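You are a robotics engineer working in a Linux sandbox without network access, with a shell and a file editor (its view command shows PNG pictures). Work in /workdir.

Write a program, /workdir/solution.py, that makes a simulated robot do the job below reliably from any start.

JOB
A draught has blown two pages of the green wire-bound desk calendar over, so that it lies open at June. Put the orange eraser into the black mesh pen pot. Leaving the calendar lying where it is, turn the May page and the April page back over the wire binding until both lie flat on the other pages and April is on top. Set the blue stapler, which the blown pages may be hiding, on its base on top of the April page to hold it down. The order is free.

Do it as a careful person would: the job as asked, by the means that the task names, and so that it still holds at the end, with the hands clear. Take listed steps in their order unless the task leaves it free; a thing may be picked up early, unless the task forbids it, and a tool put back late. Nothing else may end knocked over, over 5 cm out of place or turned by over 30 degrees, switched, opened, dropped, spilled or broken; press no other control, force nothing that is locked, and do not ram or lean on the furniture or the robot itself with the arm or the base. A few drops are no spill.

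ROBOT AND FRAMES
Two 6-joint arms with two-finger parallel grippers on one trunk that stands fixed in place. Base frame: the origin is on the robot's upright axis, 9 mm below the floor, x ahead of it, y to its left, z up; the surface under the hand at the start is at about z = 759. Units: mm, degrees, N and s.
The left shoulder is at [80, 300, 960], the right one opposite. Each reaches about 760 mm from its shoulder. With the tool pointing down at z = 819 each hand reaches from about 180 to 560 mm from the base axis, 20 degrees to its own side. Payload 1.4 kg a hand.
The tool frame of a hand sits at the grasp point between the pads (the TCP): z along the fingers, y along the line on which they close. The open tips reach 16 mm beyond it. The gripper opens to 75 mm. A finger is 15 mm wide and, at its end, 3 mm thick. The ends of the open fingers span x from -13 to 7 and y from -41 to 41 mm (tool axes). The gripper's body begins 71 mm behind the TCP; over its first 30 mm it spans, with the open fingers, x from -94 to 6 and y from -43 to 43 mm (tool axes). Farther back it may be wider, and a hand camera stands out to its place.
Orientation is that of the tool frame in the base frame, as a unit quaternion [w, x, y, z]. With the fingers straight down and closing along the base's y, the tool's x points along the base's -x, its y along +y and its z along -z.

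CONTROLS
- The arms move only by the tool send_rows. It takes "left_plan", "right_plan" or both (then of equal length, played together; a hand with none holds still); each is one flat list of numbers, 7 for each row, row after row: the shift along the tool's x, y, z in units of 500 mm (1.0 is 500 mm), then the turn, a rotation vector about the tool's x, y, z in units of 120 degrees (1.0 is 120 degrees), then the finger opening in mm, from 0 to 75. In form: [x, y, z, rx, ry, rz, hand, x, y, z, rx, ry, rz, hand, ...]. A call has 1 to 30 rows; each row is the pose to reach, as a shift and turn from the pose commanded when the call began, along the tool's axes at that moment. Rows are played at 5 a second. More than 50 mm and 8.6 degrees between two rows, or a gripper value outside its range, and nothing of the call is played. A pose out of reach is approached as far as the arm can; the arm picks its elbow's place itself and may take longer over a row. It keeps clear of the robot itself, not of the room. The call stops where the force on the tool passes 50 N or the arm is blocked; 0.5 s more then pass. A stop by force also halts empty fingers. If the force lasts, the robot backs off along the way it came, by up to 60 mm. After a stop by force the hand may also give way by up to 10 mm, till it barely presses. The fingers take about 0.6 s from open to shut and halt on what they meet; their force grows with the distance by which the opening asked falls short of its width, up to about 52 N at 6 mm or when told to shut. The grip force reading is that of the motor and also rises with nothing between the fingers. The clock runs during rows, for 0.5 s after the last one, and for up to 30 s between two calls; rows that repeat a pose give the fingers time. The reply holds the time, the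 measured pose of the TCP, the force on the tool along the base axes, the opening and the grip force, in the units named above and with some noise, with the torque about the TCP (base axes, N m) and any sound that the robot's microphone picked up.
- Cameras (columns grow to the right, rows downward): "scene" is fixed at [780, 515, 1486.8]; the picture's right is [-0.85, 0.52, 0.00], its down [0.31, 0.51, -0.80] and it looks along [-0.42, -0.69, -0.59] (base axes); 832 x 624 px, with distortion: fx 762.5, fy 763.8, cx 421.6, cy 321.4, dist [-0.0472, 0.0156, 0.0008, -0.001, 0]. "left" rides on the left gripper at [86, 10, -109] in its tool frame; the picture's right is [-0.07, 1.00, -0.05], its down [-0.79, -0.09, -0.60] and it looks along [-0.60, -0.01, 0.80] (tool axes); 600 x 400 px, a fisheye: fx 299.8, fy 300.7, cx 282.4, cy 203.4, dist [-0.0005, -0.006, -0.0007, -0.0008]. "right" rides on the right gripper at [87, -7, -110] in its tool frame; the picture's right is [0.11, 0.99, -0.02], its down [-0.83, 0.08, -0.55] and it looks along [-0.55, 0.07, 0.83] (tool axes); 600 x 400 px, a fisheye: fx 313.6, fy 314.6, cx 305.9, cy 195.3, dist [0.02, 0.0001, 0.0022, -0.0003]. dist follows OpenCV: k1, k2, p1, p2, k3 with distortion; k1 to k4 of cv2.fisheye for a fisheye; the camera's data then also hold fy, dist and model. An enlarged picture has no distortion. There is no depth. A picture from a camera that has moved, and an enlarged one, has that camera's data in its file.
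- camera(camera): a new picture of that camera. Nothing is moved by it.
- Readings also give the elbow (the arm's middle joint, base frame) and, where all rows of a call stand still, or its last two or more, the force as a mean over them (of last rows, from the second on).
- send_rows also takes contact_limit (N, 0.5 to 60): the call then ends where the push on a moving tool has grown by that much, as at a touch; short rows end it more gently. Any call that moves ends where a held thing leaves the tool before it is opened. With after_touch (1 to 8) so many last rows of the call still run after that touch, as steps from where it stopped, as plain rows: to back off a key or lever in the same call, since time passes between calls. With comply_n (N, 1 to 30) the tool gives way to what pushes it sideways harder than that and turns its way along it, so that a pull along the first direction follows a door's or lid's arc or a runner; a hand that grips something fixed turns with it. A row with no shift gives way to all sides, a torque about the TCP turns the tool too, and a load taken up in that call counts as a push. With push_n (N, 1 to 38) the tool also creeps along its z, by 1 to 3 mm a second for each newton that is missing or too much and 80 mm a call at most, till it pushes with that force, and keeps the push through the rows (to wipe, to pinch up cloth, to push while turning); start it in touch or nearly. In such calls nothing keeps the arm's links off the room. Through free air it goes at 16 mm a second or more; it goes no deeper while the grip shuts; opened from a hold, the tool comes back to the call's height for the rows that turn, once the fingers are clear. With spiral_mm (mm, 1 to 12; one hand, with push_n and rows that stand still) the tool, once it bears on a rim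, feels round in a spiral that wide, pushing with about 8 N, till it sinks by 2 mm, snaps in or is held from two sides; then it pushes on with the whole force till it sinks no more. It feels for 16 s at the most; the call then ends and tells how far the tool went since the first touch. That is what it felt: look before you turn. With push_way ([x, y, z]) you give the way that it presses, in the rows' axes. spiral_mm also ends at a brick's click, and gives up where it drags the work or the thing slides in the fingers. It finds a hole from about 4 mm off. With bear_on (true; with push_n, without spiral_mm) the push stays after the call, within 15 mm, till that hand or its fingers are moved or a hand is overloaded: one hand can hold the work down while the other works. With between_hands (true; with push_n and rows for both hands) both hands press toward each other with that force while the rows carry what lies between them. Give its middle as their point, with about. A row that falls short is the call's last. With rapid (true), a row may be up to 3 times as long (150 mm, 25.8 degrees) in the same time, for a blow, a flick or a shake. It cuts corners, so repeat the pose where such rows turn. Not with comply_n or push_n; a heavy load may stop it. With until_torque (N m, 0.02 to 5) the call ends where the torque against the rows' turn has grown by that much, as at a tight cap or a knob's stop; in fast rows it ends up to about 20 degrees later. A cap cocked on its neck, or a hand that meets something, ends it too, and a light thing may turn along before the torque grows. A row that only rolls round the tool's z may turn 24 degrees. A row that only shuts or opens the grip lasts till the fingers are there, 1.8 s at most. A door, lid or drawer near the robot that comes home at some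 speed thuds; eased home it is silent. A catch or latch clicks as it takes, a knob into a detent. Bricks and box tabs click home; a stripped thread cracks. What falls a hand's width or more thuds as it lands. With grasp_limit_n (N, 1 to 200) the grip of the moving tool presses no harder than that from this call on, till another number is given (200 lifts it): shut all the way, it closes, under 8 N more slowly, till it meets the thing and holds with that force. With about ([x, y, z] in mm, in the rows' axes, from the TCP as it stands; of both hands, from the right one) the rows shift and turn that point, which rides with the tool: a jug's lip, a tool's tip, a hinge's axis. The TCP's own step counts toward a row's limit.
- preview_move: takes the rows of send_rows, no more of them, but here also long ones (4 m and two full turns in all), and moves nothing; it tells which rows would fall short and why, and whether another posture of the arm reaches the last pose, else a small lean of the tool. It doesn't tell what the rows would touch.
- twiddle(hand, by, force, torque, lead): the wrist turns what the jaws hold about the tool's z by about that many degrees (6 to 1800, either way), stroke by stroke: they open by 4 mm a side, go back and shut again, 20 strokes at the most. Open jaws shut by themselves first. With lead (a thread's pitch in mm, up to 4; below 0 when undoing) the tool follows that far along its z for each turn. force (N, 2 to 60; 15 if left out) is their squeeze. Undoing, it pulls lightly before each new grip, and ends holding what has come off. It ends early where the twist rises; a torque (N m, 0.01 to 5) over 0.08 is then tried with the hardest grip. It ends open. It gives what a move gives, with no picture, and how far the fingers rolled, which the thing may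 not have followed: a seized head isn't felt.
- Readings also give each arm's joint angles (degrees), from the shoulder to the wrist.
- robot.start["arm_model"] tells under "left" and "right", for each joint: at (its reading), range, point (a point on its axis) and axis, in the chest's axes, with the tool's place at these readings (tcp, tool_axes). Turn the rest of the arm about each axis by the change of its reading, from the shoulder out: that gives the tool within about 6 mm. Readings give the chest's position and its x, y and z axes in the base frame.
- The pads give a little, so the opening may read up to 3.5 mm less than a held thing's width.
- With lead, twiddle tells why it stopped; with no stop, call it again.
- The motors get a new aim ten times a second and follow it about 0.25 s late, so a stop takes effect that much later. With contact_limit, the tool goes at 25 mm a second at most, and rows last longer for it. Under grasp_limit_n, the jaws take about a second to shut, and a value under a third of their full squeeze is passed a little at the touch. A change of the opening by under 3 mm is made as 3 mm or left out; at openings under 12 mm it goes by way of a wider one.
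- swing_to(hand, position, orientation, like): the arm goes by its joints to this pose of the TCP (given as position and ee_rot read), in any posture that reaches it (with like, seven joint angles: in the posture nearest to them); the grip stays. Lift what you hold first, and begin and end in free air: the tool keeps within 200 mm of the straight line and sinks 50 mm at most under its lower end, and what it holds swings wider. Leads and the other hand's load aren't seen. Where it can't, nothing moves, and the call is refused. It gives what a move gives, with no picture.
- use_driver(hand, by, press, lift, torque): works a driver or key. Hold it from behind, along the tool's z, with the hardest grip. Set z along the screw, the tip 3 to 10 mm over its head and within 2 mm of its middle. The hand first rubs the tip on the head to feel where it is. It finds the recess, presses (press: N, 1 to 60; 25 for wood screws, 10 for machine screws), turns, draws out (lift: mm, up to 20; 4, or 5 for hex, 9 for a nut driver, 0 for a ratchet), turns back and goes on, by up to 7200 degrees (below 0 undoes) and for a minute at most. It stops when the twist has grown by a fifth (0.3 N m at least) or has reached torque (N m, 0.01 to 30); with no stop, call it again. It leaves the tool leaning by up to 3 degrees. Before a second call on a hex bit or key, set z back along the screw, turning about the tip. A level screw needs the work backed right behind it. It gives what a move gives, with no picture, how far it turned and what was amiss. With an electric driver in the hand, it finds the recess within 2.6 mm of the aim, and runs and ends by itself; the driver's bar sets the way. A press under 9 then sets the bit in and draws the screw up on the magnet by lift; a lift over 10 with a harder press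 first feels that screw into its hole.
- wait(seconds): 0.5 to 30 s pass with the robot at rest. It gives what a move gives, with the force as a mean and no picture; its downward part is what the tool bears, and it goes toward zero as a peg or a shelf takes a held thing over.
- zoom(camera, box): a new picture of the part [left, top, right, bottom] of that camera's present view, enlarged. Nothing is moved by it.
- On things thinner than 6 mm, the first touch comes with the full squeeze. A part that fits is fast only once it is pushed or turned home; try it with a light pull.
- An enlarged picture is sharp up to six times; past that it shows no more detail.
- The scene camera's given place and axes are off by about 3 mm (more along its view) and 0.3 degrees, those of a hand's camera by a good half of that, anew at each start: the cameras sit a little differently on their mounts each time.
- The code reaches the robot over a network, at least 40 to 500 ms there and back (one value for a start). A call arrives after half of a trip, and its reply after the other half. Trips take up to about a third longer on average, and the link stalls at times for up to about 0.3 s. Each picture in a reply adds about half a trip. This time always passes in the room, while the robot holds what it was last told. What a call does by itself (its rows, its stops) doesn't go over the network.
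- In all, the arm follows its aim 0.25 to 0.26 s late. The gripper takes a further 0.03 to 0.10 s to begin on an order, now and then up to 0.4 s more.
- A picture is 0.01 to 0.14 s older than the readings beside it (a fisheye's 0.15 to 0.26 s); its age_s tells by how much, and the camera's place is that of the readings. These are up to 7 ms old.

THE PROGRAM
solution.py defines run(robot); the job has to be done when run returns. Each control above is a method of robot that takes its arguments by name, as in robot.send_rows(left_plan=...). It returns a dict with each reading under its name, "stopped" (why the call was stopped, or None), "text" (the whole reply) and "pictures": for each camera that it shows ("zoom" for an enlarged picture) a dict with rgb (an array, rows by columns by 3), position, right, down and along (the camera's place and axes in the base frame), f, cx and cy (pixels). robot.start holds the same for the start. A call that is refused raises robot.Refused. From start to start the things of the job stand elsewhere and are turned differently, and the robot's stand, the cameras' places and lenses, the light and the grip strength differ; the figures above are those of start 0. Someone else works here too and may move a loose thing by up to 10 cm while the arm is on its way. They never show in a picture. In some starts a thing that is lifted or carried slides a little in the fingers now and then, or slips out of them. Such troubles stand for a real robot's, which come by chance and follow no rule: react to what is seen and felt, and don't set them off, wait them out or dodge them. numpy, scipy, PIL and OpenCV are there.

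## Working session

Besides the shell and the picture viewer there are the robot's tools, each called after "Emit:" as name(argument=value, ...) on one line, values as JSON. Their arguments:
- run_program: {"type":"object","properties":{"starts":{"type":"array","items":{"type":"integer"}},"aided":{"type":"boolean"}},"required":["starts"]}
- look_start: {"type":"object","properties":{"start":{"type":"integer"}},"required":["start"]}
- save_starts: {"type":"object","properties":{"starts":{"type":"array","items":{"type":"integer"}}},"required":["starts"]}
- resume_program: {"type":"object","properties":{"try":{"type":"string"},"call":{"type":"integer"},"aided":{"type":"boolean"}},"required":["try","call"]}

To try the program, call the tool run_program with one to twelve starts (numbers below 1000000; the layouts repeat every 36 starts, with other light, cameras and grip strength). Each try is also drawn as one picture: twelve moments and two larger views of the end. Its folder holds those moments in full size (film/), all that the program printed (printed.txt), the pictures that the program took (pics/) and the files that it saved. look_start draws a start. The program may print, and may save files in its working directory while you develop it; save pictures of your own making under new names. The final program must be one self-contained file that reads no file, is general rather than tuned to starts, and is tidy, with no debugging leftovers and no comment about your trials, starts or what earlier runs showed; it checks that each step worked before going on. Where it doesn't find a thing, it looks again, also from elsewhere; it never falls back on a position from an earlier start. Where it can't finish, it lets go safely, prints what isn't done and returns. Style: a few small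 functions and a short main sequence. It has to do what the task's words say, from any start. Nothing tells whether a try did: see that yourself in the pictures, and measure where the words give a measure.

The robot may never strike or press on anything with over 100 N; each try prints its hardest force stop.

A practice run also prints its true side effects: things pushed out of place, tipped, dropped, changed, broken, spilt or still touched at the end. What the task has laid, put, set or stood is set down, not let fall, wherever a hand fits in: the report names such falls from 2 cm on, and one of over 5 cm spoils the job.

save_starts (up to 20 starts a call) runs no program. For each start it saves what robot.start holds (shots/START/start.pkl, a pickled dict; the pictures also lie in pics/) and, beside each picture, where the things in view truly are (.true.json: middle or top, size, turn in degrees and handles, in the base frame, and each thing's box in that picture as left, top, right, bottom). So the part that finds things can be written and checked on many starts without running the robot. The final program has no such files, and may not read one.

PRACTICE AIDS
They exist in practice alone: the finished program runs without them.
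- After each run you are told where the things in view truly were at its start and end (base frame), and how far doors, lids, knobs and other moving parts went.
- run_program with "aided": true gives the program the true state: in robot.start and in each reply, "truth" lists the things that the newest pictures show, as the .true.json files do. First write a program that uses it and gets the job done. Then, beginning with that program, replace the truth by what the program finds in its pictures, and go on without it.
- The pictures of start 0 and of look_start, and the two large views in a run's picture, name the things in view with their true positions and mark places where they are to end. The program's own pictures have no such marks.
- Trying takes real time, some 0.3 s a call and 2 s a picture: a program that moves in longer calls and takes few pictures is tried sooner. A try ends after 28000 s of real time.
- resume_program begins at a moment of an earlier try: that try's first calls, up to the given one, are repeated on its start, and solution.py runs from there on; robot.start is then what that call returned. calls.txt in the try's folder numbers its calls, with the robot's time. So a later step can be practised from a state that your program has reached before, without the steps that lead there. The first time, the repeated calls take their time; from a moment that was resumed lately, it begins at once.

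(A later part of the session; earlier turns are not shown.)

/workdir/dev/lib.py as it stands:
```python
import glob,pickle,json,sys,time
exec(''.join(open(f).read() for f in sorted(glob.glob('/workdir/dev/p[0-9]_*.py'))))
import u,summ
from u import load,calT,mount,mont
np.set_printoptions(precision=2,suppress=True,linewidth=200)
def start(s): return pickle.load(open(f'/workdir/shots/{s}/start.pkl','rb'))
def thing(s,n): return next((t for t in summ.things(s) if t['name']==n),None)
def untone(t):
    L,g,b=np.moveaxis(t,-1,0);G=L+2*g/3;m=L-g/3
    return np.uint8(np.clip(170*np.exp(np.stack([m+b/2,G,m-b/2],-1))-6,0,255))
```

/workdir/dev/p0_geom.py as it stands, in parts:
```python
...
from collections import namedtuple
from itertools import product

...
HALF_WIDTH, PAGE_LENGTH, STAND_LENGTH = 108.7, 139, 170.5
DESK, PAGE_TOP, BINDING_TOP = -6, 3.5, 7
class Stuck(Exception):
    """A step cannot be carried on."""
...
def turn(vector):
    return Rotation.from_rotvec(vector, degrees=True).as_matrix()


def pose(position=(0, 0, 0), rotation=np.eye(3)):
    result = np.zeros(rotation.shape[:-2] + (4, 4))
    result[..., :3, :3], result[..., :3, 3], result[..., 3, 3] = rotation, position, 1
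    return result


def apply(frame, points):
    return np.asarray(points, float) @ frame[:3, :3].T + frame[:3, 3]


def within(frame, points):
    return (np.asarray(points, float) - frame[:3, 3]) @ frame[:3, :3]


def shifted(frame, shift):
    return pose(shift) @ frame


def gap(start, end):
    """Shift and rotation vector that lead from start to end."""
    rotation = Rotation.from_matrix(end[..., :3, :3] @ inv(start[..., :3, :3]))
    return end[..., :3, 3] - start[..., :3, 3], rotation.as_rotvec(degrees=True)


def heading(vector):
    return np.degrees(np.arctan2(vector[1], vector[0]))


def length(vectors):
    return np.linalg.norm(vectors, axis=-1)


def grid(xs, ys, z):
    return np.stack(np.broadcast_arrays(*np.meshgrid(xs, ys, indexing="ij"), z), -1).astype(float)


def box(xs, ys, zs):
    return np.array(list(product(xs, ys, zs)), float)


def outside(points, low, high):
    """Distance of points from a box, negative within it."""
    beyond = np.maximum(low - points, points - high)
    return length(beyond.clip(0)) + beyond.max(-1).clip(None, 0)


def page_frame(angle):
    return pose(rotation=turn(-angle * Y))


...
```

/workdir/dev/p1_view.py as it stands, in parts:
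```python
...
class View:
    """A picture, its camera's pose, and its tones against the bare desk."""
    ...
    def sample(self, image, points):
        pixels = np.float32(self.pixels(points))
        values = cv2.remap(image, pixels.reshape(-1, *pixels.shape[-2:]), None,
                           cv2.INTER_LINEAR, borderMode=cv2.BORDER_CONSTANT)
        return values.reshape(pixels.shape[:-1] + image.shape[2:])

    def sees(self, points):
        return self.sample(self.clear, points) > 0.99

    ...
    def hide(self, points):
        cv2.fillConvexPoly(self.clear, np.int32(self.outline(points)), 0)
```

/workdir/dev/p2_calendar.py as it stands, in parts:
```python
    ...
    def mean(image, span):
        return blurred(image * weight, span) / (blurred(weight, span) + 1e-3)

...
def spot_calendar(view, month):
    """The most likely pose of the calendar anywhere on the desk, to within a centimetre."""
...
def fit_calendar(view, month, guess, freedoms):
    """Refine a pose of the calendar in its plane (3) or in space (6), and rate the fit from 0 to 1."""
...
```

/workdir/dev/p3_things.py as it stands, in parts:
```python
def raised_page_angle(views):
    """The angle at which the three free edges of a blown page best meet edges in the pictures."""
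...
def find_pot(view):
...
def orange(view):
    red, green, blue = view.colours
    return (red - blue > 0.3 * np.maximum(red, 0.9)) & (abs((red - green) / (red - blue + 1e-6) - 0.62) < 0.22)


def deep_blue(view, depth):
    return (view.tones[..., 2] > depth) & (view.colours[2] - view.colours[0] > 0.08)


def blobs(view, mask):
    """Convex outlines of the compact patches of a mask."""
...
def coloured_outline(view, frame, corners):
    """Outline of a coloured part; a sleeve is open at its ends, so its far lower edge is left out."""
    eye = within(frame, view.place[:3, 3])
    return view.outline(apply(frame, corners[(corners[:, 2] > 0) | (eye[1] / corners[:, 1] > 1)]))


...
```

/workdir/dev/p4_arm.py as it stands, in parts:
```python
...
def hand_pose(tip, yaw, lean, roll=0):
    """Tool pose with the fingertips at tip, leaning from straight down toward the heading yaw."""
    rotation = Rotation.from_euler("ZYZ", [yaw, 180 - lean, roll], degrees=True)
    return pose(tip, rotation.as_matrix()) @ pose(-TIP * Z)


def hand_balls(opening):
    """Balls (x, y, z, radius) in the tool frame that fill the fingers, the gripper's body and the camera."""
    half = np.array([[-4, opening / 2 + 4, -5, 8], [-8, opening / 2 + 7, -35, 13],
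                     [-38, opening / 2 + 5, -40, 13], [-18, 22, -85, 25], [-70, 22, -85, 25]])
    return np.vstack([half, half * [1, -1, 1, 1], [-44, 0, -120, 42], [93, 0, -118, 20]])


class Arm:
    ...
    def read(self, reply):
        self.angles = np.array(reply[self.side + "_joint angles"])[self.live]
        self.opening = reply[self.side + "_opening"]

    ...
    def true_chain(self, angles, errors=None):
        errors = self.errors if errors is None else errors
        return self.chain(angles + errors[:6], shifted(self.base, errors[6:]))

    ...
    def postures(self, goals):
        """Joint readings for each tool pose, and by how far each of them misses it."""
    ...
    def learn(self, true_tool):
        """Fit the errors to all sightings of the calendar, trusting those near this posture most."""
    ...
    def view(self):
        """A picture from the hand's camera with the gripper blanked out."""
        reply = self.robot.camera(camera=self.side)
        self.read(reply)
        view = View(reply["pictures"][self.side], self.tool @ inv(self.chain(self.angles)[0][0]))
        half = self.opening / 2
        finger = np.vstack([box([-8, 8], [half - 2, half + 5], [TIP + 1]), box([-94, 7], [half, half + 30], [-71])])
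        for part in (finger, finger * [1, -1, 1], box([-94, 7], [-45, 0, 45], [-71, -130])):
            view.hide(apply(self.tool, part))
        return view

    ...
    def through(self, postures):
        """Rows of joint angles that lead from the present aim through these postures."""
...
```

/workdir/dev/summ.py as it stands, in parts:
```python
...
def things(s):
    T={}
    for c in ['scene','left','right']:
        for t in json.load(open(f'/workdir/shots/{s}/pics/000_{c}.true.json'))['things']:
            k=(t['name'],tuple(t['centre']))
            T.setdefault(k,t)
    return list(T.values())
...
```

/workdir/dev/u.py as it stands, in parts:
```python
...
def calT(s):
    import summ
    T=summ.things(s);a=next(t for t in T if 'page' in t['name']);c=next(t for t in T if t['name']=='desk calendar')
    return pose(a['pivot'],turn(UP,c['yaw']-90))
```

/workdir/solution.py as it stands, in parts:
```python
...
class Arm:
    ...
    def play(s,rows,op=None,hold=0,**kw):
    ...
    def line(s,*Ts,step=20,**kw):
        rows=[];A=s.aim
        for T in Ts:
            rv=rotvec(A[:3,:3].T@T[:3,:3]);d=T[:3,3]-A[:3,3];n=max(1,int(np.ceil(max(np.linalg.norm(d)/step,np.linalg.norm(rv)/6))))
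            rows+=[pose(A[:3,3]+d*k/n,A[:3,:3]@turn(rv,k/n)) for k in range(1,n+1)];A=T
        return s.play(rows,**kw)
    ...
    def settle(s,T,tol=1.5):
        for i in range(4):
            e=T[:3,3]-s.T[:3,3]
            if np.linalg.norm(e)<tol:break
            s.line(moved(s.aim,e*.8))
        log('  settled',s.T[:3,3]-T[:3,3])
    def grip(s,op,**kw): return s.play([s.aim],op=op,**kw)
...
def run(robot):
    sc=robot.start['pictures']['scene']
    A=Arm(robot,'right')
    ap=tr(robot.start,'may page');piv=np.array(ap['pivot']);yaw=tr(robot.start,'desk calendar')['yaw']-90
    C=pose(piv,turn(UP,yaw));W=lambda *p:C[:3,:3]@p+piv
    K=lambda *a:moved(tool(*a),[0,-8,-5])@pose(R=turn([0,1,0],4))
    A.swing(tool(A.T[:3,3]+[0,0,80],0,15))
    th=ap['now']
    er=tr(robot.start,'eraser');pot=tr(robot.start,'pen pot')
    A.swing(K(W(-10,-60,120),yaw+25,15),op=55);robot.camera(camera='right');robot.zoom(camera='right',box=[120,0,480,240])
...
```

```bash
cd /workdir/dev; 
cat > p5_desk.py <<'E'
# ---------------------------------------------------------------- moving and looking about the desk

FINDERS = {"eraser": find_eraser, "pot": find_pot, "stapler": find_stapler}
UNFIT = 1000  # the cost of a pose that is out of reach or meets something


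def tightness(room, ample):
    return 10 * (1 - room / ample).clip(0) ** 2 + UNFIT * (room < 0)


def middle_of(thing):
    return apply(thing.frame, thing.size[2] / 2 * Z)


def round_about(spot):
    return [spot + 110 * step for step in (0 * X, -Y, X, -X, Y)]


class Desk:
    """What is known of the desk, and the moves and looks that depend on it."""

    def __init__(self, robot):
        self.robot, self.month, self.page_angle = robot, "June", 135
        self.things = {}
        self.load, self.picked_at = np.zeros((0, 3)), None  # corners of the held thing in the tool frame
        self.base = inv(pose([480, 0, 759]))  # straight ahead, until the calendar has been seen
        scene = View(robot.start["pictures"]["scene"], self.base)
        calendar, score = fit_calendar(scene, self.month, spot_calendar(scene, self.month), 3)
        if score > 0.25:
            self.base = inv(calendar) @ self.base
        self.arms = [Arm(robot, side, self.base) for side in ("left", "right")]
        self.arm = self.arms[0]

    def distances(self, points):
        """How far points are from the blown pages and from each thing found so far."""
        result = {name: outside(within(thing.frame, points), -thing.size / 2, thing.size * [0.5, 0.5, 1])
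                  for name, thing in self.things.items()}
        if "pot" in self.things:
            local, size = within(self.things["pot"].frame, points), self.things["pot"].size
            result["pot"] = outside(np.dstack([length(local[..., :2]), local[..., 2]]), -np.inf, size[1:] * [0.5, 1])
        result["pages"] = outside(within(page_frame(self.page_angle), points),
                                  [0, -HALF_WIDTH, -1], [PAGE_LENGTH, HALF_WIDTH, 1])
        return result

    def strain(self, arm, angles, target=None):
        """Cost of postures for coming near joint limits, the desk, things, or the unexplored surroundings.

        Fingers that are at work on a target may come near it and near the desk.
        """
        tools, joints, _ = arm.true_chain(angles)
        balls = np.vstack([hand_balls(arm.jaws), np.pad(self.load, ((0, 0), (0, 1)))])
        hand = tools[:, None, :3, 3] + balls[:, :3] @ tools[:, :3, :3].swapaxes(1, 2)
        points = np.hstack([hand, joints[:, 4:], np.linspace(joints[:, 2], joints[:, 3], 4, axis=1)])
        radii = np.r_[balls[:, 3], [42] * 6]
        excused = UNFIT * np.r_[balls[:, 2] > -60, [0] * 6] * (target is not None)
        calendar = outside(points, [0, -HALF_WIDTH, DESK], [STAND_LENGTH, HALF_WIDTH, PAGE_TOP])
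        height = np.minimum(points[..., 2] - DESK, calendar) - radii + excused
        room = np.min([distance - radii + excused * (name == target)
                       for name, distance in self.distances(points).items()], 0)
        astray = np.minimum(outside(points[..., :2], [-600, -330], [240, 170]), 220 - points[..., 2]) + radii
        slack = np.minimum(angles - arm.limits[:, 0], arm.limits[:, 1] - angles) - [4, 4, 22, 4, 4, 4]
        return (tightness(slack.min(1), 20) + tightness(height.min(1) - 2, 15)
                + tightness(room.min(1) - 3, 20) + astray.max(1).clip(0) / 4)

    def rate(self, arm, plans, target=None):
        """The cheapest of plans (cost, poses), each of which begins in free air and then works on the target."""
        costs, poses = map(np.array, zip(*plans))
        for index in range(poses.shape[1]):
            angles, miss = arm.postures(poses[:, index])
            costs = (costs + self.strain(arm, angles, target if index else None)
                     + length(angles - arm.aim) / 200 + UNFIT * (miss > 1))
        return costs.min(), poses[costs.argmin()]

    def choose(self, plans, target=None):
        cost, poses = self.rate(self.arm, plans, target)
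        if cost >= UNFIT:
            raise Stuck(f"the {self.arm.side} arm has no room or no reach")
        return poses

    def swing(self, goal):
        """Go through free air, raising the shoulder on the way as far as things require."""
        def cost(path):
            return self.strain(arm, np.array(path)).sum() + 0.3 * len(path)

        arm = self.arm
        end, up = arm.postures(goal)[0][0], -np.eye(6)[1]
        arm.trim = np.zeros(3)
        arm.play(min((arm.through([arm.aim + first * up, end + last * up, end])
                      for first, last in product((0, 8, 16, 28), repeat=2)), key=cost))

    def park(self):
        self.swing(self.base @ hand_pose([270, 290 * self.arm.sign, 1000], 0, 15))

    def use(self, arm):
        """Change to an arm; if it is new to the work, it takes its bearings from the calendar."""
        if arm is not self.arm:
            self.park()
            self.arm = arm
        for spot in round_about(80 * X):
            if not arm.sightings:
                self.look_at(spot)
        if not arm.sightings:
            raise Stuck("the calendar is not to be seen")

    def scene(self):
        return View(self.robot.camera(camera="scene")["pictures"]["scene"], self.base)

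    def look(self):
        """The hand camera's view; where it shows the calendar well, the arm's errors are fitted anew."""
        arm, view = self.arm, self.arm.view()
        if view.sees(grid(range(0, 171, 10), range(-110, 111, 10), PAGE_TOP)).mean() > 0.7:
            calendar, score = max((fit_calendar(view, self.month, guess, 6)
                                   for guess in (np.eye(4), spot_calendar(view, self.month))), key=lambda fit: fit[1])
            if score > 0.5 and length(calendar[:2, 2]) < (0.1 if arm.sightings else 0.2):
                mount = inv(arm.tool) @ view.place
                arm.learn(inv(calendar) @ arm.tool)
                view.place = arm.tool @ mount
        return view

    def look_at(self, spot):
        self.swing(*self.choose((lean / 5 + abs(back - 150) / 10, [hand_pose(spot, yaw, lean) @ pose(-back * Z)])
                                for yaw, lean, back in product(range(-75, 76, 15), range(0, 61, 5), (120, 150, 190))))
        return self.look()

    def seek(self, name, spot):
        """Look for a thing where the scene camera has it, where it should be, and all around."""
        self.things.pop(name, None)
        glimpse = FINDERS[name](self.scene())
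        for place in ([middle_of(glimpse)] if glimpse else []) + round_about(spot):
            found = FINDERS[name](self.look_at(place))
            if found and length((middle_of(found) - place)[:2]) > 60:
                found = FINDERS[name](self.look_at(middle_of(found)))
            if found:
                self.things[name] = found
                return found
        raise Stuck(f"the {name} is not to be seen")

    def approach(self, name, plans_for):
        """Hover before a thing, following it if it has been moved, and return the plan that fits it."""
        for _ in range(4):
            thing = self.things[name]
            self.swing(self.choose(plans_for(thing), name)[0])
            view = self.look()
            seen = FINDERS[name](view)
            shift = seen and seen.frame[:3, 3] - thing.frame[:3, 3]
            if seen and length(shift) < 25:
                sight = middle_of(seen) - view.place[:3, 3]
                level = sight * [1, 1, 0] / length(sight)  # a low view judges distance poorly
                self.things[name] = seen._replace(frame=shifted(seen.frame, -level * (level @ shift)))
                plan = self.choose(plans_for(self.things[name]), name)
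                self.swing(plan[0])
                return plan
            self.seek(name, middle_of(seen or thing))
        raise Stuck(f"the {name} is not where it was seen")


E
cat > p6_steps.py <<'E'
# ---------------------------------------------------------------- plans: (cost, tool poses) to choose from

def corners_of(thing):
    return apply(thing.frame, box([-0.5, 0.5], [-0.5, 0.5], [0, 1]) * thing.size)


def eraser_plans(eraser):
    """Take it off its middle, so that its longer end can dip into the pot."""
    for flip, skew, lean in product((0, 180), range(-30, 31, 10), (0, 10, 20, 30, 35, 40, 45, 48)):
        frame = eraser.frame @ pose(rotation=turn(flip * Z))
        grasp = frame @ hand_pose([-8 if lean > 25 else 10, 0, 0.5 + lean / 9], skew, lean)
        away = 40 * Z - 45 * grasp[:3, 2]
        yield abs(skew) / 8 + abs(lean - 42) / 5, [shifted(grasp, share * away) for share in (1, 0.6, 0.3, 0)]


def pot_plans(pot, load):
    """Dip fingertips and load into the middle of the pot, at the lean that makes them slimmest."""
    bundle = np.vstack([load, [[-8, 0, TIP], [-27, 0, -6], [7, 0, TIP], [7, 0, -12]]])
    for yaw, lean in product(range(-60, 61, 15), range(0, 56, 5)):
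        tool = hand_pose((pot.size[2] - 20) * Z, 0, lean)
        low, high = np.sort(apply(tool, bundle), 0)[[0, -1]]
        dip = pot.frame @ pose(rotation=turn(yaw * Z)) @ shifted(tool, (low + high) * [-0.5, -0.5, 0])
        yield (high - low)[0] + lean / 10, [shifted(dip, 80 * Z), dip]


def page_plans(arm, angle):
    """Slip the shut fingers under a corner of the blown pages and lift them past the upright."""
    arc = [(angle + 7, 165), (angle + 7, 122), *[(step, 112) for step in np.linspace(angle, 70, 7)]]
    for yaw, lean, roll, y in product((0, 15, 30, 45), (50, 58, 66), (65, 90), (90, 75)):
        tips = [apply(page_frame(step), [radius, arm.sign * y, 0]).clip([-999, -999, DESK + 4]) for step, radius in arc]
        poses = [hand_pose(tip, -arm.sign * yaw, lean, arm.sign * roll) for tip in tips]
        yield (abs(yaw - 30) + abs(lean - 60) + 90 - y) / 4, [shifted(poses[0], [-15, 0, 50]), *poses]


def stapler_plans(stapler):
    """Take it astride its middle and set it down well within the April page."""
    for flip, lean, yaw, x, y in product((0, 180), (0, 10, 20, 28, 35, 42), range(60, 121, 10), (0, 72), (-20, 0, 20)):
        frame = stapler.frame @ pose(rotation=turn(flip * Z))
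        hold = hand_pose(0.66 * stapler.size[2] * Z, 0, lean) @ pose(TIP * Z)
        rotation = turn((yaw if frame[1, 0] > 0 else yaw + 180) * Z)
        x = max(x, 50, 14 + abs(rotation[0]) @ stapler.size / 2)
        grasp, place = frame @ hold, pose([x, y, PAGE_TOP], rotation) @ hold
        yield ((abs(yaw - 90) + abs(x - 72) + abs(y) + abs(lean - 20)) / 10,
               [grasp @ pose(-115 * Z), grasp, shifted(place, 35 * Z), place, place @ pose(-70 * Z)])


# ---------------------------------------------------------------- the steps

def ablest_arm(desk, *jobs):
    """The arm best placed for jobs (plans, target); the first job counts most."""
    return min(desk.arms, key=lambda arm: 10 * (arm is not desk.arm) + sum(
        min(desk.rate(arm, *job)[0], UNFIT / (1 + index)) for index, job in enumerate(jobs)))


def pick(desk, name, grasp, force):
    arm, thing = desk.arm, desk.things[name]
    arm.grip(0, force)
    desk.picked_at = grasp
    if abs(arm.opening + 2 - thing.size[1]) > 7:
        raise Stuck(f"the fingers missed the {name}")
    desk.load = within(arm.tool, corners_of(desk.things.pop(name)))


def release(desk, way_out, margin):
    """Open the fingers by a margin and draw them back."""
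    desk.arm.grip(min(75, desk.arm.opening + margin))
    desk.load, desk.picked_at = np.zeros((0, 3)), None
    desk.arm.line(way_out)


def check_hold(desk, name):
    if desk.arm.opening < 6:
        raise Stuck(f"the {name} slipped from the fingers")


def measure_pages(desk):
    views = [desk.look_at(np.array([x, 40 * desk.arm.sign, 30])) for x in (40, -70)]
    desk.page_angle = raised_page_angle(views)


def eraser_in_pot(desk):
    pot = desk.things["pot"]
    view = desk.look_at(middle_of(pot))
    pot = desk.things["pot"] = find_pot(view) or pot
    inside = grid(range(-30, 31, 2), range(-30, 31, 2), 18)
    inside = apply(pot.frame, inside[length(inside[..., :2]) < 31])
    return view.sample(np.float32(orange(view)), inside).mean() > 0.03


def stow_eraser(desk):
    desk.use(desk.arms[1])
    measure_pages(desk)
    pot = desk.seek("pot", -1.5 * HALF_WIDTH * Y)
    if eraser_in_pot(desk):
        return
    eraser = desk.seek("eraser", PAGE_LENGTH / 2 * X)
    desk.use(ablest_arm(desk, (list(eraser_plans(eraser)), "eraser"), (list(pot_plans(pot, desk.load)), "pot")))
    arm = desk.arm
    arm.grip(56)
    hover, _, near, grasp = desk.approach("eraser", eraser_plans)
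    arm.line(near)
    arm.line(grasp, step=8)
    arm.settle(grasp)
    eraser = desk.things["eraser"]
    pick(desk, "eraser", grasp, 25)
    swivel = (heading(grasp[:3, 1]) - heading(eraser.frame[:3, 1]) + 90) % 180 - 90
    pads = pose(apply(grasp, 12 * Z))
    desk.load = apply(inv(grasp) @ pads @ pose(rotation=turn(swivel * Z)) @ inv(pads), corners_of(eraser))
    arm.line(hover)
    check_hold(desk, "eraser")
    above, dip = desk.approach("pot", lambda pot: pot_plans(pot, desk.load))
    check_hold(desk, "eraser")
    arm.settle(above)
    arm.line(dip, step=10)
    arm.settle(dip, 4)
    seen = find_pot(arm.view())
    if seen and length(seen.frame[:3, 3] - desk.things["pot"].frame[:3, 3]) > 15:
        raise Stuck("the pot has been moved")
    release(desk, above, 11)
    if not eraser_in_pot(desk):
        raise Stuck("the eraser is not in the pot")


def shows_april(view):
    """April's picture alone has yellow trees."""
    return np.median(view.sample(view.tones, grid(range(40, 62), range(35, 100), PAGE_TOP))[..., 2]) < -0.3


def turn_pages(desk):
    desk.use(min(desk.arms, key=lambda arm: 40 * (arm is not desk.arm)
                 + desk.rate(arm, page_plans(arm, desk.page_angle), "pages")[0]))
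    arm = desk.arm
    measure_pages(desk)
    arm.grip(0)
    hover, before, under, *arc = desk.choose(page_plans(arm, desk.page_angle), "pages")
    desk.swing(hover)
    arm.line(before)
    arm.settle(before, 3)
    arm.line(under, *arc, step=11)
    arm.line(arc[-1] @ pose(-30 * Z))
    arm.grip(75)
    desk.month, sightings = "April", len(arm.sightings)
    if not any(shows_april(desk.look_at(spot)) and len(arm.sightings) > sightings for spot in (80 * X, 110 * X)):
        desk.month = "June"
        raise Stuck("April does not lie flat on top")
    desk.page_angle = 0


def between_fingers(view, stapler):
    expected = coloured_outline(view, stapler.frame, STAPLER_SHAPE.coloured * stapler.size / STAPLER_SHAPE.size)
    return any(cv2.intersectConvexConvex(expected, blob)[0] > 0.5 * max(map(cv2.contourArea, (expected, blob)))
               for depth in (0.3, 0.55) for blob in blobs(view, deep_blue(view, depth)))


def on_page(thing):
    return outside(corners_of(thing)[:, :2], [4, -HALF_WIDTH], [PAGE_LENGTH, HALF_WIDTH]).max() < 3


def set_stapler(desk):
    stapler = desk.seek("stapler", np.array([-0.7 * PAGE_LENGTH, 0, 30]))
    if on_page(stapler):
        return
    desk.use(ablest_arm(desk, (list(stapler_plans(stapler)), "stapler")))
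    arm = desk.arm
    arm.grip(75)
    _, grasp, above, place, way_out = desk.approach("stapler", stapler_plans)
    arm.line(grasp)
    arm.settle(grasp, 3)
    if not between_fingers(arm.view(), desk.things["stapler"]):
        raise Stuck("the stapler has been moved")
    pick(desk, "stapler", grasp, 200)
    lifted = shifted(grasp, (place[2, 3] + 24 - grasp[2, 3]) * Z)
    arm.line(lifted, step=10)
    arm.settle(lifted, 4)
    arm.line(shifted(place, 22 * Z), shifted(place, 5 * Z), step=12)
    arm.settle(shifted(place, 5 * Z), 3)
    check_hold(desk, "stapler")
    arm.trim = -4 * Z
    arm.line(place, step=4)
    release(desk, way_out, 40)
    if not on_page(desk.seek("stapler", place[:3, 3])):
        raise Stuck("the stapler does not stand on the April page")


def let_go(desk):
    """Put back what is still held, and lift the hand clear."""
    arm = desk.arm
    if desk.picked_at is not None and arm.opening > 6:
        if length(arm.tool[:3, 3] - desk.picked_at[:3, 3]) > 15:
            arm.line(shifted(arm.tool, 50 * Z))
            desk.swing(shifted(desk.picked_at, 50 * Z))
            arm.line(desk.picked_at, step=8)
        release(desk, shifted(arm.tool, 10 * Z), 25)
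    desk.load, desk.picked_at = np.zeros((0, 3)), None
    arm.play(arm.through([arm.aim - 10 * np.eye(6)[1]]))


def attempt(desk, step, tries=4):
    """Run a step until it succeeds; returns what went wrong if it never does."""
    for _ in range(tries):
        try:
            return step(desk)
        except (Stuck, desk.robot.Refused) as error:
            trouble = error
        with suppress(Stuck, desk.robot.Refused):
            let_go(desk)
    return trouble


def run(robot):
    desk = Desk(robot)
    steps = [(stow_eraser, "eraser into the pen pot"), (turn_pages, "pages turned back to April"),
             (set_stapler, "stapler set on the April page")]
    while steps:
        trouble = attempt(desk, steps[0][0])
        if trouble:
            print(f"Not done: {'; '.join(goal for _, goal in steps)} ({trouble}).")
            break
        steps.pop(0)
    if attempt(desk, Desk.park):
        print("Not done: the hand is not drawn back.")
E
sed -i 's/^from itertools import product/from contextlib import suppress\nfrom itertools import product/' p0_geom.py
cat > tail.py <<'E'


# ---- development logging
import time as _t
np.set_printoptions(precision=1, suppress=True, linewidth=250)
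def log(*a):
    with open('log.txt','a') as f: print(*a,file=f)
def _f(T): return f"{T[:3,3].round().astype(int)} y{heading(T[:3,0]):.0f}"
def _h(T):
    z=T[:3,2];return f"{apply(T,16*Z).round().astype(int)} yaw{heading(T[:3,1])-90:.0f} lean{np.degrees(np.arccos(-z[2])):.0f}"
def _wrap(owner,name,after):
    f=owner[name] if isinstance(owner,dict) else getattr(owner,name)
    def g(*a,**k):
        try: r=f(*a,**k)
        except Stuck as e:
            if not getattr(e,'told',0): log('!! STUCK in',name,e);print('stuck:',e);e.told=1
            raise
        m=after(r,*a,**k)
        if m: log(name,m)
        return r
    owner.__setitem__(name,g) if isinstance(owner,dict) else setattr(owner,name,g)
G=globals();_N=[0]
for _n in ('eraser','pot','stapler'):
    _wrap(G,'find_'+_n,lambda r,v:('hand ' if v.fisheye else 'scene ')+(f"{_f(r.frame)} {r.size.round()} {r.score:.2f}" if r else 'None'));FINDERS[_n]=G['find_'+_n]
_wrap(G,'fit_calendar',lambda r,v,m,g,n:f"{m} {apply(r[0],85*X)-85*X} {gap(np.eye(4),r[0])[1]} {r[1]:.2f}")
for _n in ('raised_page_angle','eraser_in_pot','shows_april','between_fingers','on_page'):_wrap(G,_n,lambda r,*a:str(r))
for _n in ('stow_eraser','turn_pages','set_stapler','let_go'):_wrap(G,_n,lambda r,*a:'====== done')
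_wrap(Arm,'learn',lambda r,a,T:f"{a.errors} res {gap(a.tool,T)[0]}")
_wrap(Arm,'view',lambda r,a:f"#{_N[0]} {a.side} {_h(a.tool)} q{a.angles.round().astype(int)}")
_wrap(Arm,'settle',lambda r,a,g,t=0:f"{_h(g)} err {a.tool[:3,3]-g[:3,3]} trim {a.trim}")
_wrap(Arm,'grip',lambda r,a,*k:f"{k} -> {a.opening} at {_h(a.tool)}")
_wrap(Desk,'rate',lambda r,d,a,p,t=None:t and f"{a.side} {t} {r[0]:.0f} {_h(r[1][1])} .. {_h(r[1][-1])}")
_run=run
class _R:
    def __init__(s,r): s.r=r;s.start=r.start;s.Refused=r.Refused
    def __getattr__(s,n):
        def f(**k):
            _N[0]+=1
            try: r=getattr(s.r,n)(**k)
            except s.Refused as e: log('REFUSED',e);print('refused',e);raise
            for l in r['text'].split('\n'):
                if n=='send_rows' and not l.startswith(('t:','left_','right_','chest')) and 'joints allow' not in l: log('   >',_N[0],l)
            return r
        return f
def run(robot):
    t=_t.process_time();_run(_R(robot));log('cpu',round(_t.process_time()-t),'calls',_N[0])
E
cat > build.sh <<'E'
cd /workdir/dev; cat p[0-9]_*.py > ../solution.py; [ "$1" = final ] || cat tail.py >> ../solution.py; python3 -c "import ast;ast.parse(open('/workdir/solution.py').read())"; wc -l ../solution.py
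E
cat > lg.sh <<'E'
sed 's/  */ /g; s/\[ /[[/g; s/\[\[/[/g; s/\. / /g; s/\.\]/]/g; s/fit_calendar/ cal/; s/find_//' /workdir/runs/$1*/log.txt | grep -v "${2:-zzzz}"
E
cat > t_plan.py <<'E'
from lib import *
exec(open('tail.py').read().split('def _wrap')[0])
class Rb: pass
def mk(s):
    r=Rb();r.start=start(s);d=Desk.__new__(Desk);C=calT(s)
    d.robot=r;d.month='June';d.things={};d.load=np.zeros((0,3));d.base=inv(C);d.arms=[Arm(r,h,d.base) for h in('left','right')];d.arm=d.arms[1]
    d.page_angle=(thing(s,'may page') or thing(s,'april page'))['now']
    def T(n,size,z):
        t=thing(s,n) or thing(s+36,n) or thing(s+72,n);p=within(C,t['centre']);return Thing(pose([*p[:2],z],turn((t['yaw']-heading(C[:3,0]))*Z*(n!='pen pot'))),np.array(size),1)
    return d,T('pen pot',[84,84,103],DESK),T('eraser',[62,22,12],PAGE_TOP),T('stapler',[155,39,57],DESK)
if __name__=='__main__':
  for s in range(int(sys.argv[1]),36,2):
    d,pot,er,st=mk(s);d.things={'pot':pot,'eraser':er};L,R=d.arms;R.jaws=L.jaws=56
    sh=lambda r,i:f"{r[0]:.0f} {_h(r[1][i]).split('] ')[1]}" if r[0]<1000 else 'X'
    e=d.rate(R,eraser_plans(er),'eraser');el=d.rate(L,eraser_plans(er),'eraser');del d.things['eraser'];R.jaws=22
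    p=d.rate(R,pot_plans(pot,within(hand_pose([-8,0,5],0,43),box([-31,31],[-11,11],[0,12]))),'pot');R.jaws=L.jaws=0
    g=d.rate(R,page_plans(R,d.page_angle),'pages');gl=d.rate(L,page_plans(L,d.page_angle),'pages');R.jaws=L.jaws=75;d.page_angle=0;d.things['stapler']=st
    a=d.rate(R,stapler_plans(st),'stapler');b=d.rate(L,stapler_plans(st),'stapler')
    print(s,'er',sh(e,1),'L',sh(el,1),'| pot',sh(p,1),'| pg',sh(g,1),'L',round(gl[0]),'| st',sh(a,3),'L',sh(b,3))
E
export OMP_NUM_THREADS=1 OPENBLAS_NUM_THREADS=1; time (python3 t_plan.py 0 > o0 2>&1 & python3 t_plan.py 1 > o1 2>&1; wait); cat o0 o1 | sort -n; sh build.sh
```

```text
0 er 5 yaw0 lean48 L 5 yaw0 lean48 | pot 59 yaw-60 lean0 | pg 16 yaw54 lean50 L 40 | st 4 yaw90 lean35 L 24 yaw-60 lean35
1 er 5 yaw0 lean20 L X | pot 60 yaw0 lean10 | pg 27 yaw54 lean50 L 40 | st 5 yaw80 lean35 L X
2 er 6 yaw30 lean45 L 7 yaw30 lean45 | pot 67 yaw15 lean30 | pg 6 yaw79 lean58 L 55 | st X L 27 yaw-60 lean35
3 er 6 yaw30 lean40 L 6 yaw30 lean40 | pot 55 yaw-60 lean0 | pg 13 yaw49 lean58 L 73 | st 3 yaw90 lean28 L 5 yaw-90 lean20
4 er 6 yaw30 lean40 L 10 yaw0 lean48 | pot 67 yaw15 lean30 | pg 6 yaw79 lean58 L 45 | st X L 25 yaw-60 lean42
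5 er 5 yaw30 lean40 L 10 yaw0 lean48 | pot 60 yaw15 lean10 | pg 13 yaw49 lean58 L 44 | st 5 yaw70 lean35 L 25 yaw-60 lean28
6 er 6 yaw30 lean40 L 6 yaw30 lean40 | pot 64 yaw30 lean20 | pg 6 yaw79 lean58 L 1072 | st X L 19 yaw-60 lean28
7 er 5 yaw0 lean20 L 13 yaw-30 lean30 | pot 59 yaw-60 lean0 | pg 22 yaw54 lean50 L 41 | st 4 yaw90 lean35 L 17 yaw-60 lean28
8 er 7 yaw30 lean40 L 14 yaw30 lean48 | pot 63 yaw30 lean15 | pg 9 yaw84 lean50 L 51 | st 28 yaw60 lean42 L 31 yaw-60 lean42
9 er 6 yaw30 lean40 L X | pot 63 yaw0 lean15 | pg 15 yaw49 lean58 L 42 | st 13 yaw60 lean42 L X
10 er 7 yaw0 lean20 L 6 yaw0 lean20 | pot 55 yaw60 lean0 | pg 13 yaw69 lean50 L 5125 | st 3 yaw90 lean28 L 4 yaw-90 lean10
11 er 5 yaw30 lean40 L X | pot 64 yaw0 lean15 | pg 16 yaw54 lean50 L 40 | st 10 yaw60 lean42 L 26 yaw-60 lean35
12 er 6 yaw0 lean20 L 6 yaw0 lean20 | pot 55 yaw-60 lean0 | pg 15 yaw49 lean58 L 55 | st 2 yaw90 lean20 L 5 yaw-90 lean10
13 er 6 yaw30 lean40 L 6 yaw30 lean40 | pot 61 yaw30 lean10 | pg 7 yaw79 lean58 L 3100 | st 12 yaw60 lean42 L 6 yaw-70 lean20
14 er 6 yaw0 lean20 L 7 yaw30 lean40 | pot 55 yaw-60 lean0 | pg 13 yaw49 lean58 L 58 | st 3 yaw90 lean28 L 9 yaw-80 lean20
15 er 6 yaw0 lean20 L 6 yaw0 lean20 | pot 56 yaw-60 lean0 | pg 14 yaw49 lean58 L 1094 | st 4 yaw90 lean35 L 3 yaw-90 lean10
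16 er 6 yaw30 lean40 L 6 yaw0 lean20 | pot 61 yaw15 lean10 | pg 13 yaw69 lean50 L 76 | st 8 yaw60 lean35 L 5 yaw-80 lean10
17 er 6 yaw30 lean40 L 6 yaw0 lean20 | pot 58 yaw-60 lean0 | pg 10 yaw64 lean58 L 4117 | st 6 yaw70 lean35 L 5 yaw-80 lean10
18 er 6 yaw30 lean40 L 6 yaw0 lean20 | pot 63 yaw15 lean15 | pg 8 yaw84 lean50 L 3104 | st X L 8 yaw-80 lean20
19 er 5 yaw0 lean48 L 5 yaw0 lean48 | pot 61 yaw15 lean10 | pg 12 yaw69 lean50 L 68 | st 9 yaw60 lean42 L 3 yaw-90 lean20
20 er 6 yaw0 lean20 L 6 yaw0 lean20 | pot 55 yaw-60 lean0 | pg 15 yaw49 lean58 L 61 | st 3 yaw90 lean20 L 5 yaw-90 lean10
21 er 5 yaw0 lean20 L 18 yaw20 lean48 | pot 55 yaw-60 lean0 | pg 26 yaw54 lean50 L 41 | st 2 yaw90 lean20 L 7 yaw-90 lean20
22 er 6 yaw30 lean40 L 17 yaw-30 lean30 | pot 61 yaw15 lean10 | pg 14 yaw49 lean58 L 46 | st 8 yaw60 lean35 L 16 yaw-60 lean28
23 er 6 yaw30 lean40 L X | pot 64 yaw-15 lean20 | pg 17 yaw54 lean50 L 41 | st 19 yaw60 lean42 L X
24 er 6 yaw0 lean20 L 6 yaw0 lean20 | pot 55 yaw-60 lean0 | pg 11 yaw64 lean58 L 3109 | st 3 yaw90 lean28 L 6 yaw-90 lean10
25 er 6 yaw0 lean20 L 10 yaw-30 lean30 | pot 58 yaw-60 lean0 | pg 21 yaw54 lean50 L 43 | st 4 yaw90 lean35 L 4 yaw-80 lean20
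26 er 5 yaw0 lean20 L X | pot 58 yaw-60 lean0 | pg 32 yaw54 lean50 L 40 | st 3 yaw90 lean28 L 40 yaw-60 lean42
27 er 6 yaw30 lean40 L 6 yaw0 lean20 | pot 57 yaw-60 lean0 | pg 16 yaw54 lean50 L 50 | st 4 yaw90 lean35 L 3 yaw-90 lean10
28 er 6 yaw30 lean40 L X | pot 62 yaw15 lean15 | pg 11 yaw69 lean50 L 42 | st 10 yaw60 lean42 L 42 yaw-60 lean42
29 er 5 yaw30 lean40 L X | pot 63 yaw15 lean15 | pg 15 yaw54 lean50 L 40 | st 9 yaw60 lean42 L X
30 er 6 yaw30 lean40 L 7 yaw30 lean45 | pot 62 yaw15 lean15 | pg 12 yaw69 lean50 L 57 | st 11 yaw60 lean42 L 5 yaw-80 lean20
31 er 6 yaw30 lean40 L 6 yaw0 lean20 | pot 59 yaw-60 lean0 | pg 15 yaw54 lean50 L 50 | st 5 yaw80 lean35 L 3 yaw-90 lean20
32 er 6 yaw30 lean40 L 13 yaw-30 lean30 | pot 64 yaw15 lean20 | pg 11 yaw84 lean50 L 46 | st X L 25 yaw-60 lean35
33 er 6 yaw0 lean20 L 15 yaw-30 lean20 | pot 58 yaw-60 lean0 | pg 18 yaw54 lean50 L 43 | st 4 yaw90 lean35 L 8 yaw-80 lean20
34 er 6 yaw30 lean40 L 15 yaw-30 lean30 | pot 66 yaw15 lean25 | pg 8 yaw84 lean50 L 44 | st X L 20 yaw-60 lean35
35 er 5 yaw0 lean20 L 19 yaw20 lean48 | pot 58 yaw-60 lean0 | pg 15 yaw54 lean50 L 42 | st 4 yaw90 lean35 L 23 yaw-60 lean35
962 ../solution.py
real	0m16.432s
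user	0m32.309s
sys	0m0.197s
```

```bash
cd /workdir/dev; python3 - <<'E'
s=open('p5_desk.py').read()
s=s.replace('''    def distances(self, points):
        """How far points are from the blown pages and from each thing found so far."""''','''    def distances(self, points, target):
        """How far points are from each thing found so far, and from the blown pages with what they hide."""''')
s=s.replace("[PAGE_LENGTH, HALF_WIDTH, 1])",'[PAGE_LENGTH, HALF_WIDTH, hidden])').replace('''        result["pages"] =''','''        hidden = 90 if self.page_angle > 90 and target != "pages" else 1
        result["pages"] =''').replace("self.distances(points)","self.distances(points, target)")
open('p5_desk.py','w').write(s)
s=open('p6_steps.py').read()
s=s.replace("(high - low)[0] + lean / 10,","(high - low)[0] + (lean + abs(yaw)) / 10,")
open('p6_steps.py','w').write(s)
E
sh build.sh; wc -l p[0-9]_*.py
```

```text
963 ../solution.py
   87 p0_geom.py
   70 p1_view.py
   91 p2_calendar.py
  149 p3_things.py
  142 p4_arm.py
  157 p5_desk.py
  221 p6_steps.py
  917 total
```

Emit:
run_program(starts=[3,2])

```text
start 3: the program crashed; ended at 9 s after 3 calls; force stops 0; side effects: none; picture: runs/013_start3/film.png
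truly, at the start (base frame, mm): eraser middle [458.0, -34.0, 768.0], turned -3.0 degrees; pen pot middle [410.0, -182.0, 802.0], turned -93.0 degrees; april page middle [355.0, 41.0, 798.0], turned to 144.2 degrees (shut 0.0, open 335.0); may page middle [356.0, 41.0, 798.0], turned to 144.2 degrees (shut 0.0, open 335.0); stapler middle [320.0, 38.0, 768.0], turned -104.0 degrees; desk calendar middle [494.0, 34.0, 757.0], turned 87.0 degrees; hole punch lever middle [459.0, -411.0, 806.0], turned to -0.0 degrees (shut 0.0, open 16.0); hole punch middle [467.0, -415.0, 770.0], turned -117.0 degrees; stapler arm middle [320.0, 37.0, 792.0], turned to -0.0 degrees (shut 0.0, open 9.0); june page middle [480.0, 35.0, 761.0], turned to 0.2 degrees (shut 0.0, open 335.0); july page middle [480.0, 35.0, 761.0], turned to 0.2 degrees (shut 0.0, open 335.0); august page middle [480.0, 35.0, 761.0], turned to 0.1 degrees (shut 0.0, open 335.0); september page middle [480.0, 35.0, 760.0], turned to 0.1 degrees (shut 0.0, open 335.0); october page middle [480.0, 35.0, 760.0], turned to 0.1 degrees (shut 0.0, open 335.0); november page middle [480.0, 35.0, 760.0], turned to 0.0 degrees (shut 0.0, open 335.0); december page middle [480.0, 35.0, 759.0], turned to -0.0 degrees (shut 0.0, open 335.0)
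truly, at the end (base frame, mm): eraser middle [458.0, -34.0, 768.0], turned -3.0 degrees; pen pot middle [410.0, -182.0, 802.0], turned -93.0 degrees; april page middle [355.0, 41.0, 798.0], turned to 144.2 degrees (shut 0.0, open 335.0); may page middle [356.0, 41.0, 798.0], turned to 144.2 degrees (shut 0.0, open 335.0); stapler middle [320.0, 38.0, 768.0], turned -104.0 degrees; desk calendar middle [494.0, 34.0, 757.0], turned 87.0 degrees; june page middle [480.0, 35.0, 761.0], turned to 0.2 degrees (shut 0.0, open 335.0); july page middle [480.0, 35.0, 761.0], turned to 0.2 degrees (shut 0.0, open 335.0); august page middle [480.0, 35.0, 761.0], turned to 0.1 degrees (shut 0.0, open 335.0); september page middle [480.0, 35.0, 760.0], turned to 0.1 degrees (shut 0.0, open 335.0); october page middle [480.0, 35.0, 760.0], turned to 0.1 degrees (shut 0.0, open 335.0); november page middle [480.0, 35.0, 760.0], turned to 0.0 degrees (shut 0.0, open 335.0); december page middle [480.0, 35.0, 759.0], turned to -0.0 degrees (shut 0.0, open 335.0); calendar stand middle [496.0, 34.0, 755.0], turned to -0.0 degrees (shut 0.0, open 24.0); stapler arm middle [320.0, 37.0, 792.0], turned to -0.0 degrees (shut 0.0, open 9.0); mug middle [716.0, 264.0, 800.0], turned 163.0 degrees
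truly, parts that move: april page turns from 0 (shut) to 335 (open) degrees: 144.2 at the start, 144.2 to 144.2 on the way, 144.2 at the end; may page turns from 0 (shut) to 335 (open) degrees: 144.2 at the start, 144.2 to 144.2 on the way, 144.2 at the end; hole punch lever turns from 0 (shut) to 16 (open) degrees: -0 at the start, -0 to -0 on the way, -0 at the end; stapler arm turns from 0 (shut) to 9 (open) degrees: -0 at the start, -0 to -0 on the way, -0 at the end; june page turns from 0 (shut) to 335 (open) degrees: 0.2 at the start, 0.2 to 0.2 on the way, 0.2 at the end; july page turns from 0 (shut) to 335 (open) degrees: 0.2 at the start, 0.2 to 0.2 on the way, 0.2 at the end; august page turns from 0 (shut) to 335 (open) degrees: 0.1 at the start, 0.1 to 0.1 on the way, 0.1 at the end; september page turns from 0 (shut) to 335 (open) degrees: 0.1 at the start, 0.1 to 0.1 on the way, 0.1 at the end
Traceback (most recent call last):
  File "solution.py", line 963, in run
    t=_t.process_time();_run(_R(robot));log('cpu',round(_t.process_time()-t),'calls',_N[0])
                        ~~~~^^^^^^^^^^^
  File "solution.py", line 911, in run
    trouble = attempt(desk, steps[0][0])
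  File "solution.py", line 898, in attempt
    return step(desk)
  File "solution.py", line 931, in g
    try: r=f(*a,**k)
           ~^^^^^^^^
  File "solution.py", line 787, in stow_eraser
    desk.use(desk.arms[1])
    ~~~~~~~~^^^^^^^^^^^^^^
  File "solution.py", line 641, in use
    self.look_at(spot)
    ~~~~~~~~~~~~^^^^^^
  File "solution.py", line 663, in look_at
    return self.look()
           ~~~~~~~~~^^
  File "solution.py", line 650, in look
    arm, view = self.arm, self.arm.view()
                          ~~~~~~~~~~~~~^^
  File "solution.py", line 931, in g
    try: r=f(*a,**k)
           ~^^^^^^^^
  File "solution.py", line 485, in view
    self.read(reply)
    ~~~~~~~~~^^^^^^^
  File "solution.py", line 435, in read
    self.angles = np.array(reply[self.side + "_joint angles"])[self.live]
                           ~~~~~^^^^^^^^^^^^^^^^^^^^^^^^^^^^^
KeyError: 'right_joint angles'

start 2: the program crashed; ended at 11 s after 4 calls; force stops 0; side effects: none; picture: runs/013_start2/film.png
truly, at the start (base frame, mm): eraser middle [610.0, 58.0, 770.0], turned 3.0 degrees; pen pot middle [578.0, -94.0, 804.0], turned -87.0 degrees; april page middle [497.0, 122.0, 794.0], turned to 150.4 degrees (shut 0.0, open 335.0); may page middle [498.0, 122.0, 794.0], turned to 150.3 degrees (shut 0.0, open 335.0); stapler middle [446.0, 127.0, 771.0], turned -91.0 degrees; desk calendar middle [639.0, 129.0, 759.0], turned 93.0 degrees; stapler arm middle [446.0, 126.0, 797.0], turned to -0.0 degrees (shut 0.0, open 9.0); pen middle [489.0, -539.0, 759.0], turned -7.0 degrees; hole punch lever middle [686.0, -338.0, 809.0], turned to -0.0 degrees (shut 0.0, open 16.0); june page middle [626.0, 129.0, 763.0], turned to 0.2 degrees (shut 0.0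, open 335.0); july page middle [626.0, 129.0, 763.0], turned to 0.2 degrees (shut 0.0, open 335.0); august page middle [626.0, 129.0, 763.0], turned to 0.1 degrees (shut 0.0, open 335.0); december page middle [626.0, 129.0, 761.0], turned to -0.0 degrees (shut 0.0, open 335.0); pen middle [451.0, -586.0, 759.0], turned 8.0 degrees; hole punch middle [691.0, -330.0, 772.0], turned -30.0 degrees; calendar stand middle [642.0, 129.0, 757.0], turned to -0.0 degrees (shut 0.0, open 24.0)
truly, at the end (base frame, mm): eraser middle [610.0, 58.0, 770.0], turned 3.0 degrees; pen pot middle [578.0, -94.0, 804.0], turned -87.0 degrees; april page middle [497.0, 122.0, 794.0], turned to 150.4 degrees (shut 0.0, open 335.0); may page middle [498.0, 122.0, 794.0], turned to 150.3 degrees (shut 0.0, open 335.0); stapler middle [446.0, 127.0, 771.0], turned -91.0 degrees; desk calendar middle [639.0, 129.0, 759.0], turned 93.0 degrees; stapler arm middle [446.0, 126.0, 797.0], turned to -0.0 degrees (shut 0.0, open 9.0); june page middle [626.0, 129.0, 763.0], turned to 0.2 degrees (shut 0.0, open 335.0); july page middle [626.0, 129.0, 763.0], turned to 0.2 degrees (shut 0.0, open 335.0); august page middle [626.0, 129.0, 763.0], turned to 0.1 degrees (shut 0.0, open 335.0); september page middle [626.0, 129.0, 762.0], turned to 0.1 degrees (shut 0.0, open 335.0); october page middle [626.0, 129.0, 762.0], turned to 0.1 degrees (shut 0.0, open 335.0); november page middle [626.0, 129.0, 762.0], turned to 0.0 degrees (shut 0.0, open 335.0); december page middle [626.0, 129.0, 761.0], turned to -0.0 degrees (shut 0.0, open 335.0); january page middle [625.0, 129.0, 756.0], turned to 360.0 degrees (shut 0.0, open 335.0); calendar stand middle [642.0, 129.0, 757.0], turned to -0.0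 degrees (shut 0.0, open 24.0)
truly, parts that move: april page turns from 0 (shut) to 335 (open) degrees: 150.4 at the start, 150.4 to 150.4 on the way, 150.4 at the end; may page turns from 0 (shut) to 335 (open) degrees: 150.3 at the start, 150.3 to 150.3 on the way, 150.3 at the end; stapler arm turns from 0 (shut) to 9 (open) degrees: -0 at the start, -0 to -0 on the way, -0 at the end; hole punch lever turns from 0 (shut) to 16 (open) degrees: -0 at the start, -0 to -0 on the way, -0 at the end; june page turns from 0 (shut) to 335 (open) degrees: 0.2 at the start, 0.2 to 0.2 on the way, 0.2 at the end; july page turns from 0 (shut) to 335 (open) degrees: 0.2 at the start, 0.2 to 0.2 on the way, 0.2 at the end; august page turns from 0 (shut) to 335 (open) degrees: 0.1 at the start, 0.1 to 0.1 on the way, 0.1 at the end; december page turns from 0 (shut) to 335 (open) degrees: -0 at the start, -0 to -0 on the way, -0 at the end
Traceback (most recent call last):
  File "solution.py", line 963, in run
    t=_t.process_time();_run(_R(robot));log('cpu',round(_t.process_time()-t),'calls',_N[0])
                        ~~~~^^^^^^^^^^^
  File "solution.py", line 911, in run
    trouble = attempt(desk, steps[0][0])
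  File "solution.py", line 898, in attempt
    return step(desk)
  File "solution.py", line 931, in g
    try: r=f(*a,**k)
           ~^^^^^^^^
  File "solution.py", line 787, in stow_eraser
    desk.use(desk.arms[1])
    ~~~~~~~~^^^^^^^^^^^^^^
  File "solution.py", line 641, in use
    self.look_at(spot)
    ~~~~~~~~~~~~^^^^^^
  File "solution.py", line 663, in look_at
    return self.look()
           ~~~~~~~~~^^
  File "solution.py", line 650, in look
    arm, view = self.arm, self.arm.view()
                          ~~~~~~~~~~~~~^^
  File "solution.py", line 931, in g
    try: r=f(*a,**k)
           ~^^^^^^^^
  File "solution.py", line 485, in view
    self.read(reply)
    ~~~~~~~~~^^^^^^^
  File "solution.py", line 435, in read
    self.angles = np.array(reply[self.side + "_joint angles"])[self.live]
                           ~~~~~^^^^^^^^^^^^^^^^^^^^^^^^^^^^^
KeyError: 'right_joint angles'
```

```bash
cd /workdir/dev; python3 - <<'E'
s=open('p4_arm.py').read()
s=s.replace('''        reply = self.robot.camera(camera=self.side)
        self.read(reply)
        view = View(reply["pictures"][self.side], self.tool''','''        self.read(self.robot.wait(seconds=0.5))
        picture = self.robot.camera(camera=self.side)["pictures"][self.side]
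        view = View(picture, self.tool''')
open('p4_arm.py','w').write(s)
E
sh build.sh
```

```text
963 ../solution.py
```

Emit:
run_program(starts=[2])

```text
start 2: the program ran to its end; ended at 246 s after 119 calls; force stops 0; side effects: none; picture: runs/014_start2/film.png
truly, at the start (base frame, mm): eraser middle [610.0, 58.0, 770.0], turned 3.0 degrees; pen pot middle [578.0, -94.0, 804.0], turned -87.0 degrees; april page middle [497.0, 122.0, 794.0], turned to 150.4 degrees (shut 0.0, open 335.0); may page middle [498.0, 122.0, 794.0], turned to 150.3 degrees (shut 0.0, open 335.0); stapler middle [446.0, 127.0, 771.0], turned -91.0 degrees; desk calendar middle [639.0, 129.0, 759.0], turned 93.0 degrees; stapler arm middle [446.0, 126.0, 797.0], turned to -0.0 degrees (shut 0.0, open 9.0); pen middle [489.0, -539.0, 759.0], turned -7.0 degrees; hole punch lever middle [686.0, -338.0, 809.0], turned to -0.0 degrees (shut 0.0, open 16.0); june page middle [626.0, 129.0, 763.0], turned to 0.2 degrees (shut 0.0, open 335.0); july page middle [626.0, 129.0, 763.0], turned to 0.2 degrees (shut 0.0, open 335.0); august page middle [626.0, 129.0, 763.0], turned to 0.1 degrees (shut 0.0, open 335.0); december page middle [626.0, 129.0, 761.0], turned to -0.0 degrees (shut 0.0, open 335.0); pen middle [451.0, -586.0, 759.0], turned 8.0 degrees; hole punch middle [691.0, -330.0, 772.0], turned -30.0 degrees; calendar stand middle [642.0, 129.0, 757.0], turned to -0.0 degrees (shut 0.0, open 24.0)
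truly, at the end (base frame, mm): eraser middle [543.0, -95.0, 790.0], turned -156.0 degrees; pen pot middle [562.0, -97.0, 804.0], turned -90.0 degrees; april page middle [626.0, 129.0, 763.0], turned to 0.1 degrees (shut 0.0, open 335.0); stapler middle [626.0, 108.0, 780.0], turned -57.0 degrees; desk calendar middle [640.0, 129.0, 758.0], turned 93.0 degrees; pen middle [489.0, -539.0, 759.0], turned -7.0 degrees; pen middle [451.0, -586.0, 759.0], turned 8.0 degrees
truly, parts that move: april page turns from 0 (shut) to 335 (open) degrees: 150.4 at the start, 0 to 150.4 on the way, 0.1 at the end; may page turns from 0 (shut) to 335 (open) degrees: 150.3 at the start, 0 to 150.4 on the way, 0.1 at the end; stapler arm turns from 0 (shut) to 9 (open) degrees: -0 at the start, -0 to -0 on the way, -0 at the end; hole punch lever turns from 0 (shut) to 16 (open) degrees: -0 at the start, -0 to -0 on the way, -0 at the end; june page turns from 0 (shut) to 335 (open) degrees: 0.2 at the start, 0 to 0.3 on the way, 0.1 at the end; july page turns from 0 (shut) to 335 (open) degrees: 0.2 at the start, 0 to 0.2 on the way, 0.1 at the end; august page turns from 0 (shut) to 335 (open) degrees: 0.1 at the start, 0 to 0.2 on the way, 0.1 at the end; december page turns from 0 (shut) to 335 (open) degrees: -0 at the start, -0 to -0 on the way, -0 at the end
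stuck: April does not lie flat on top
```

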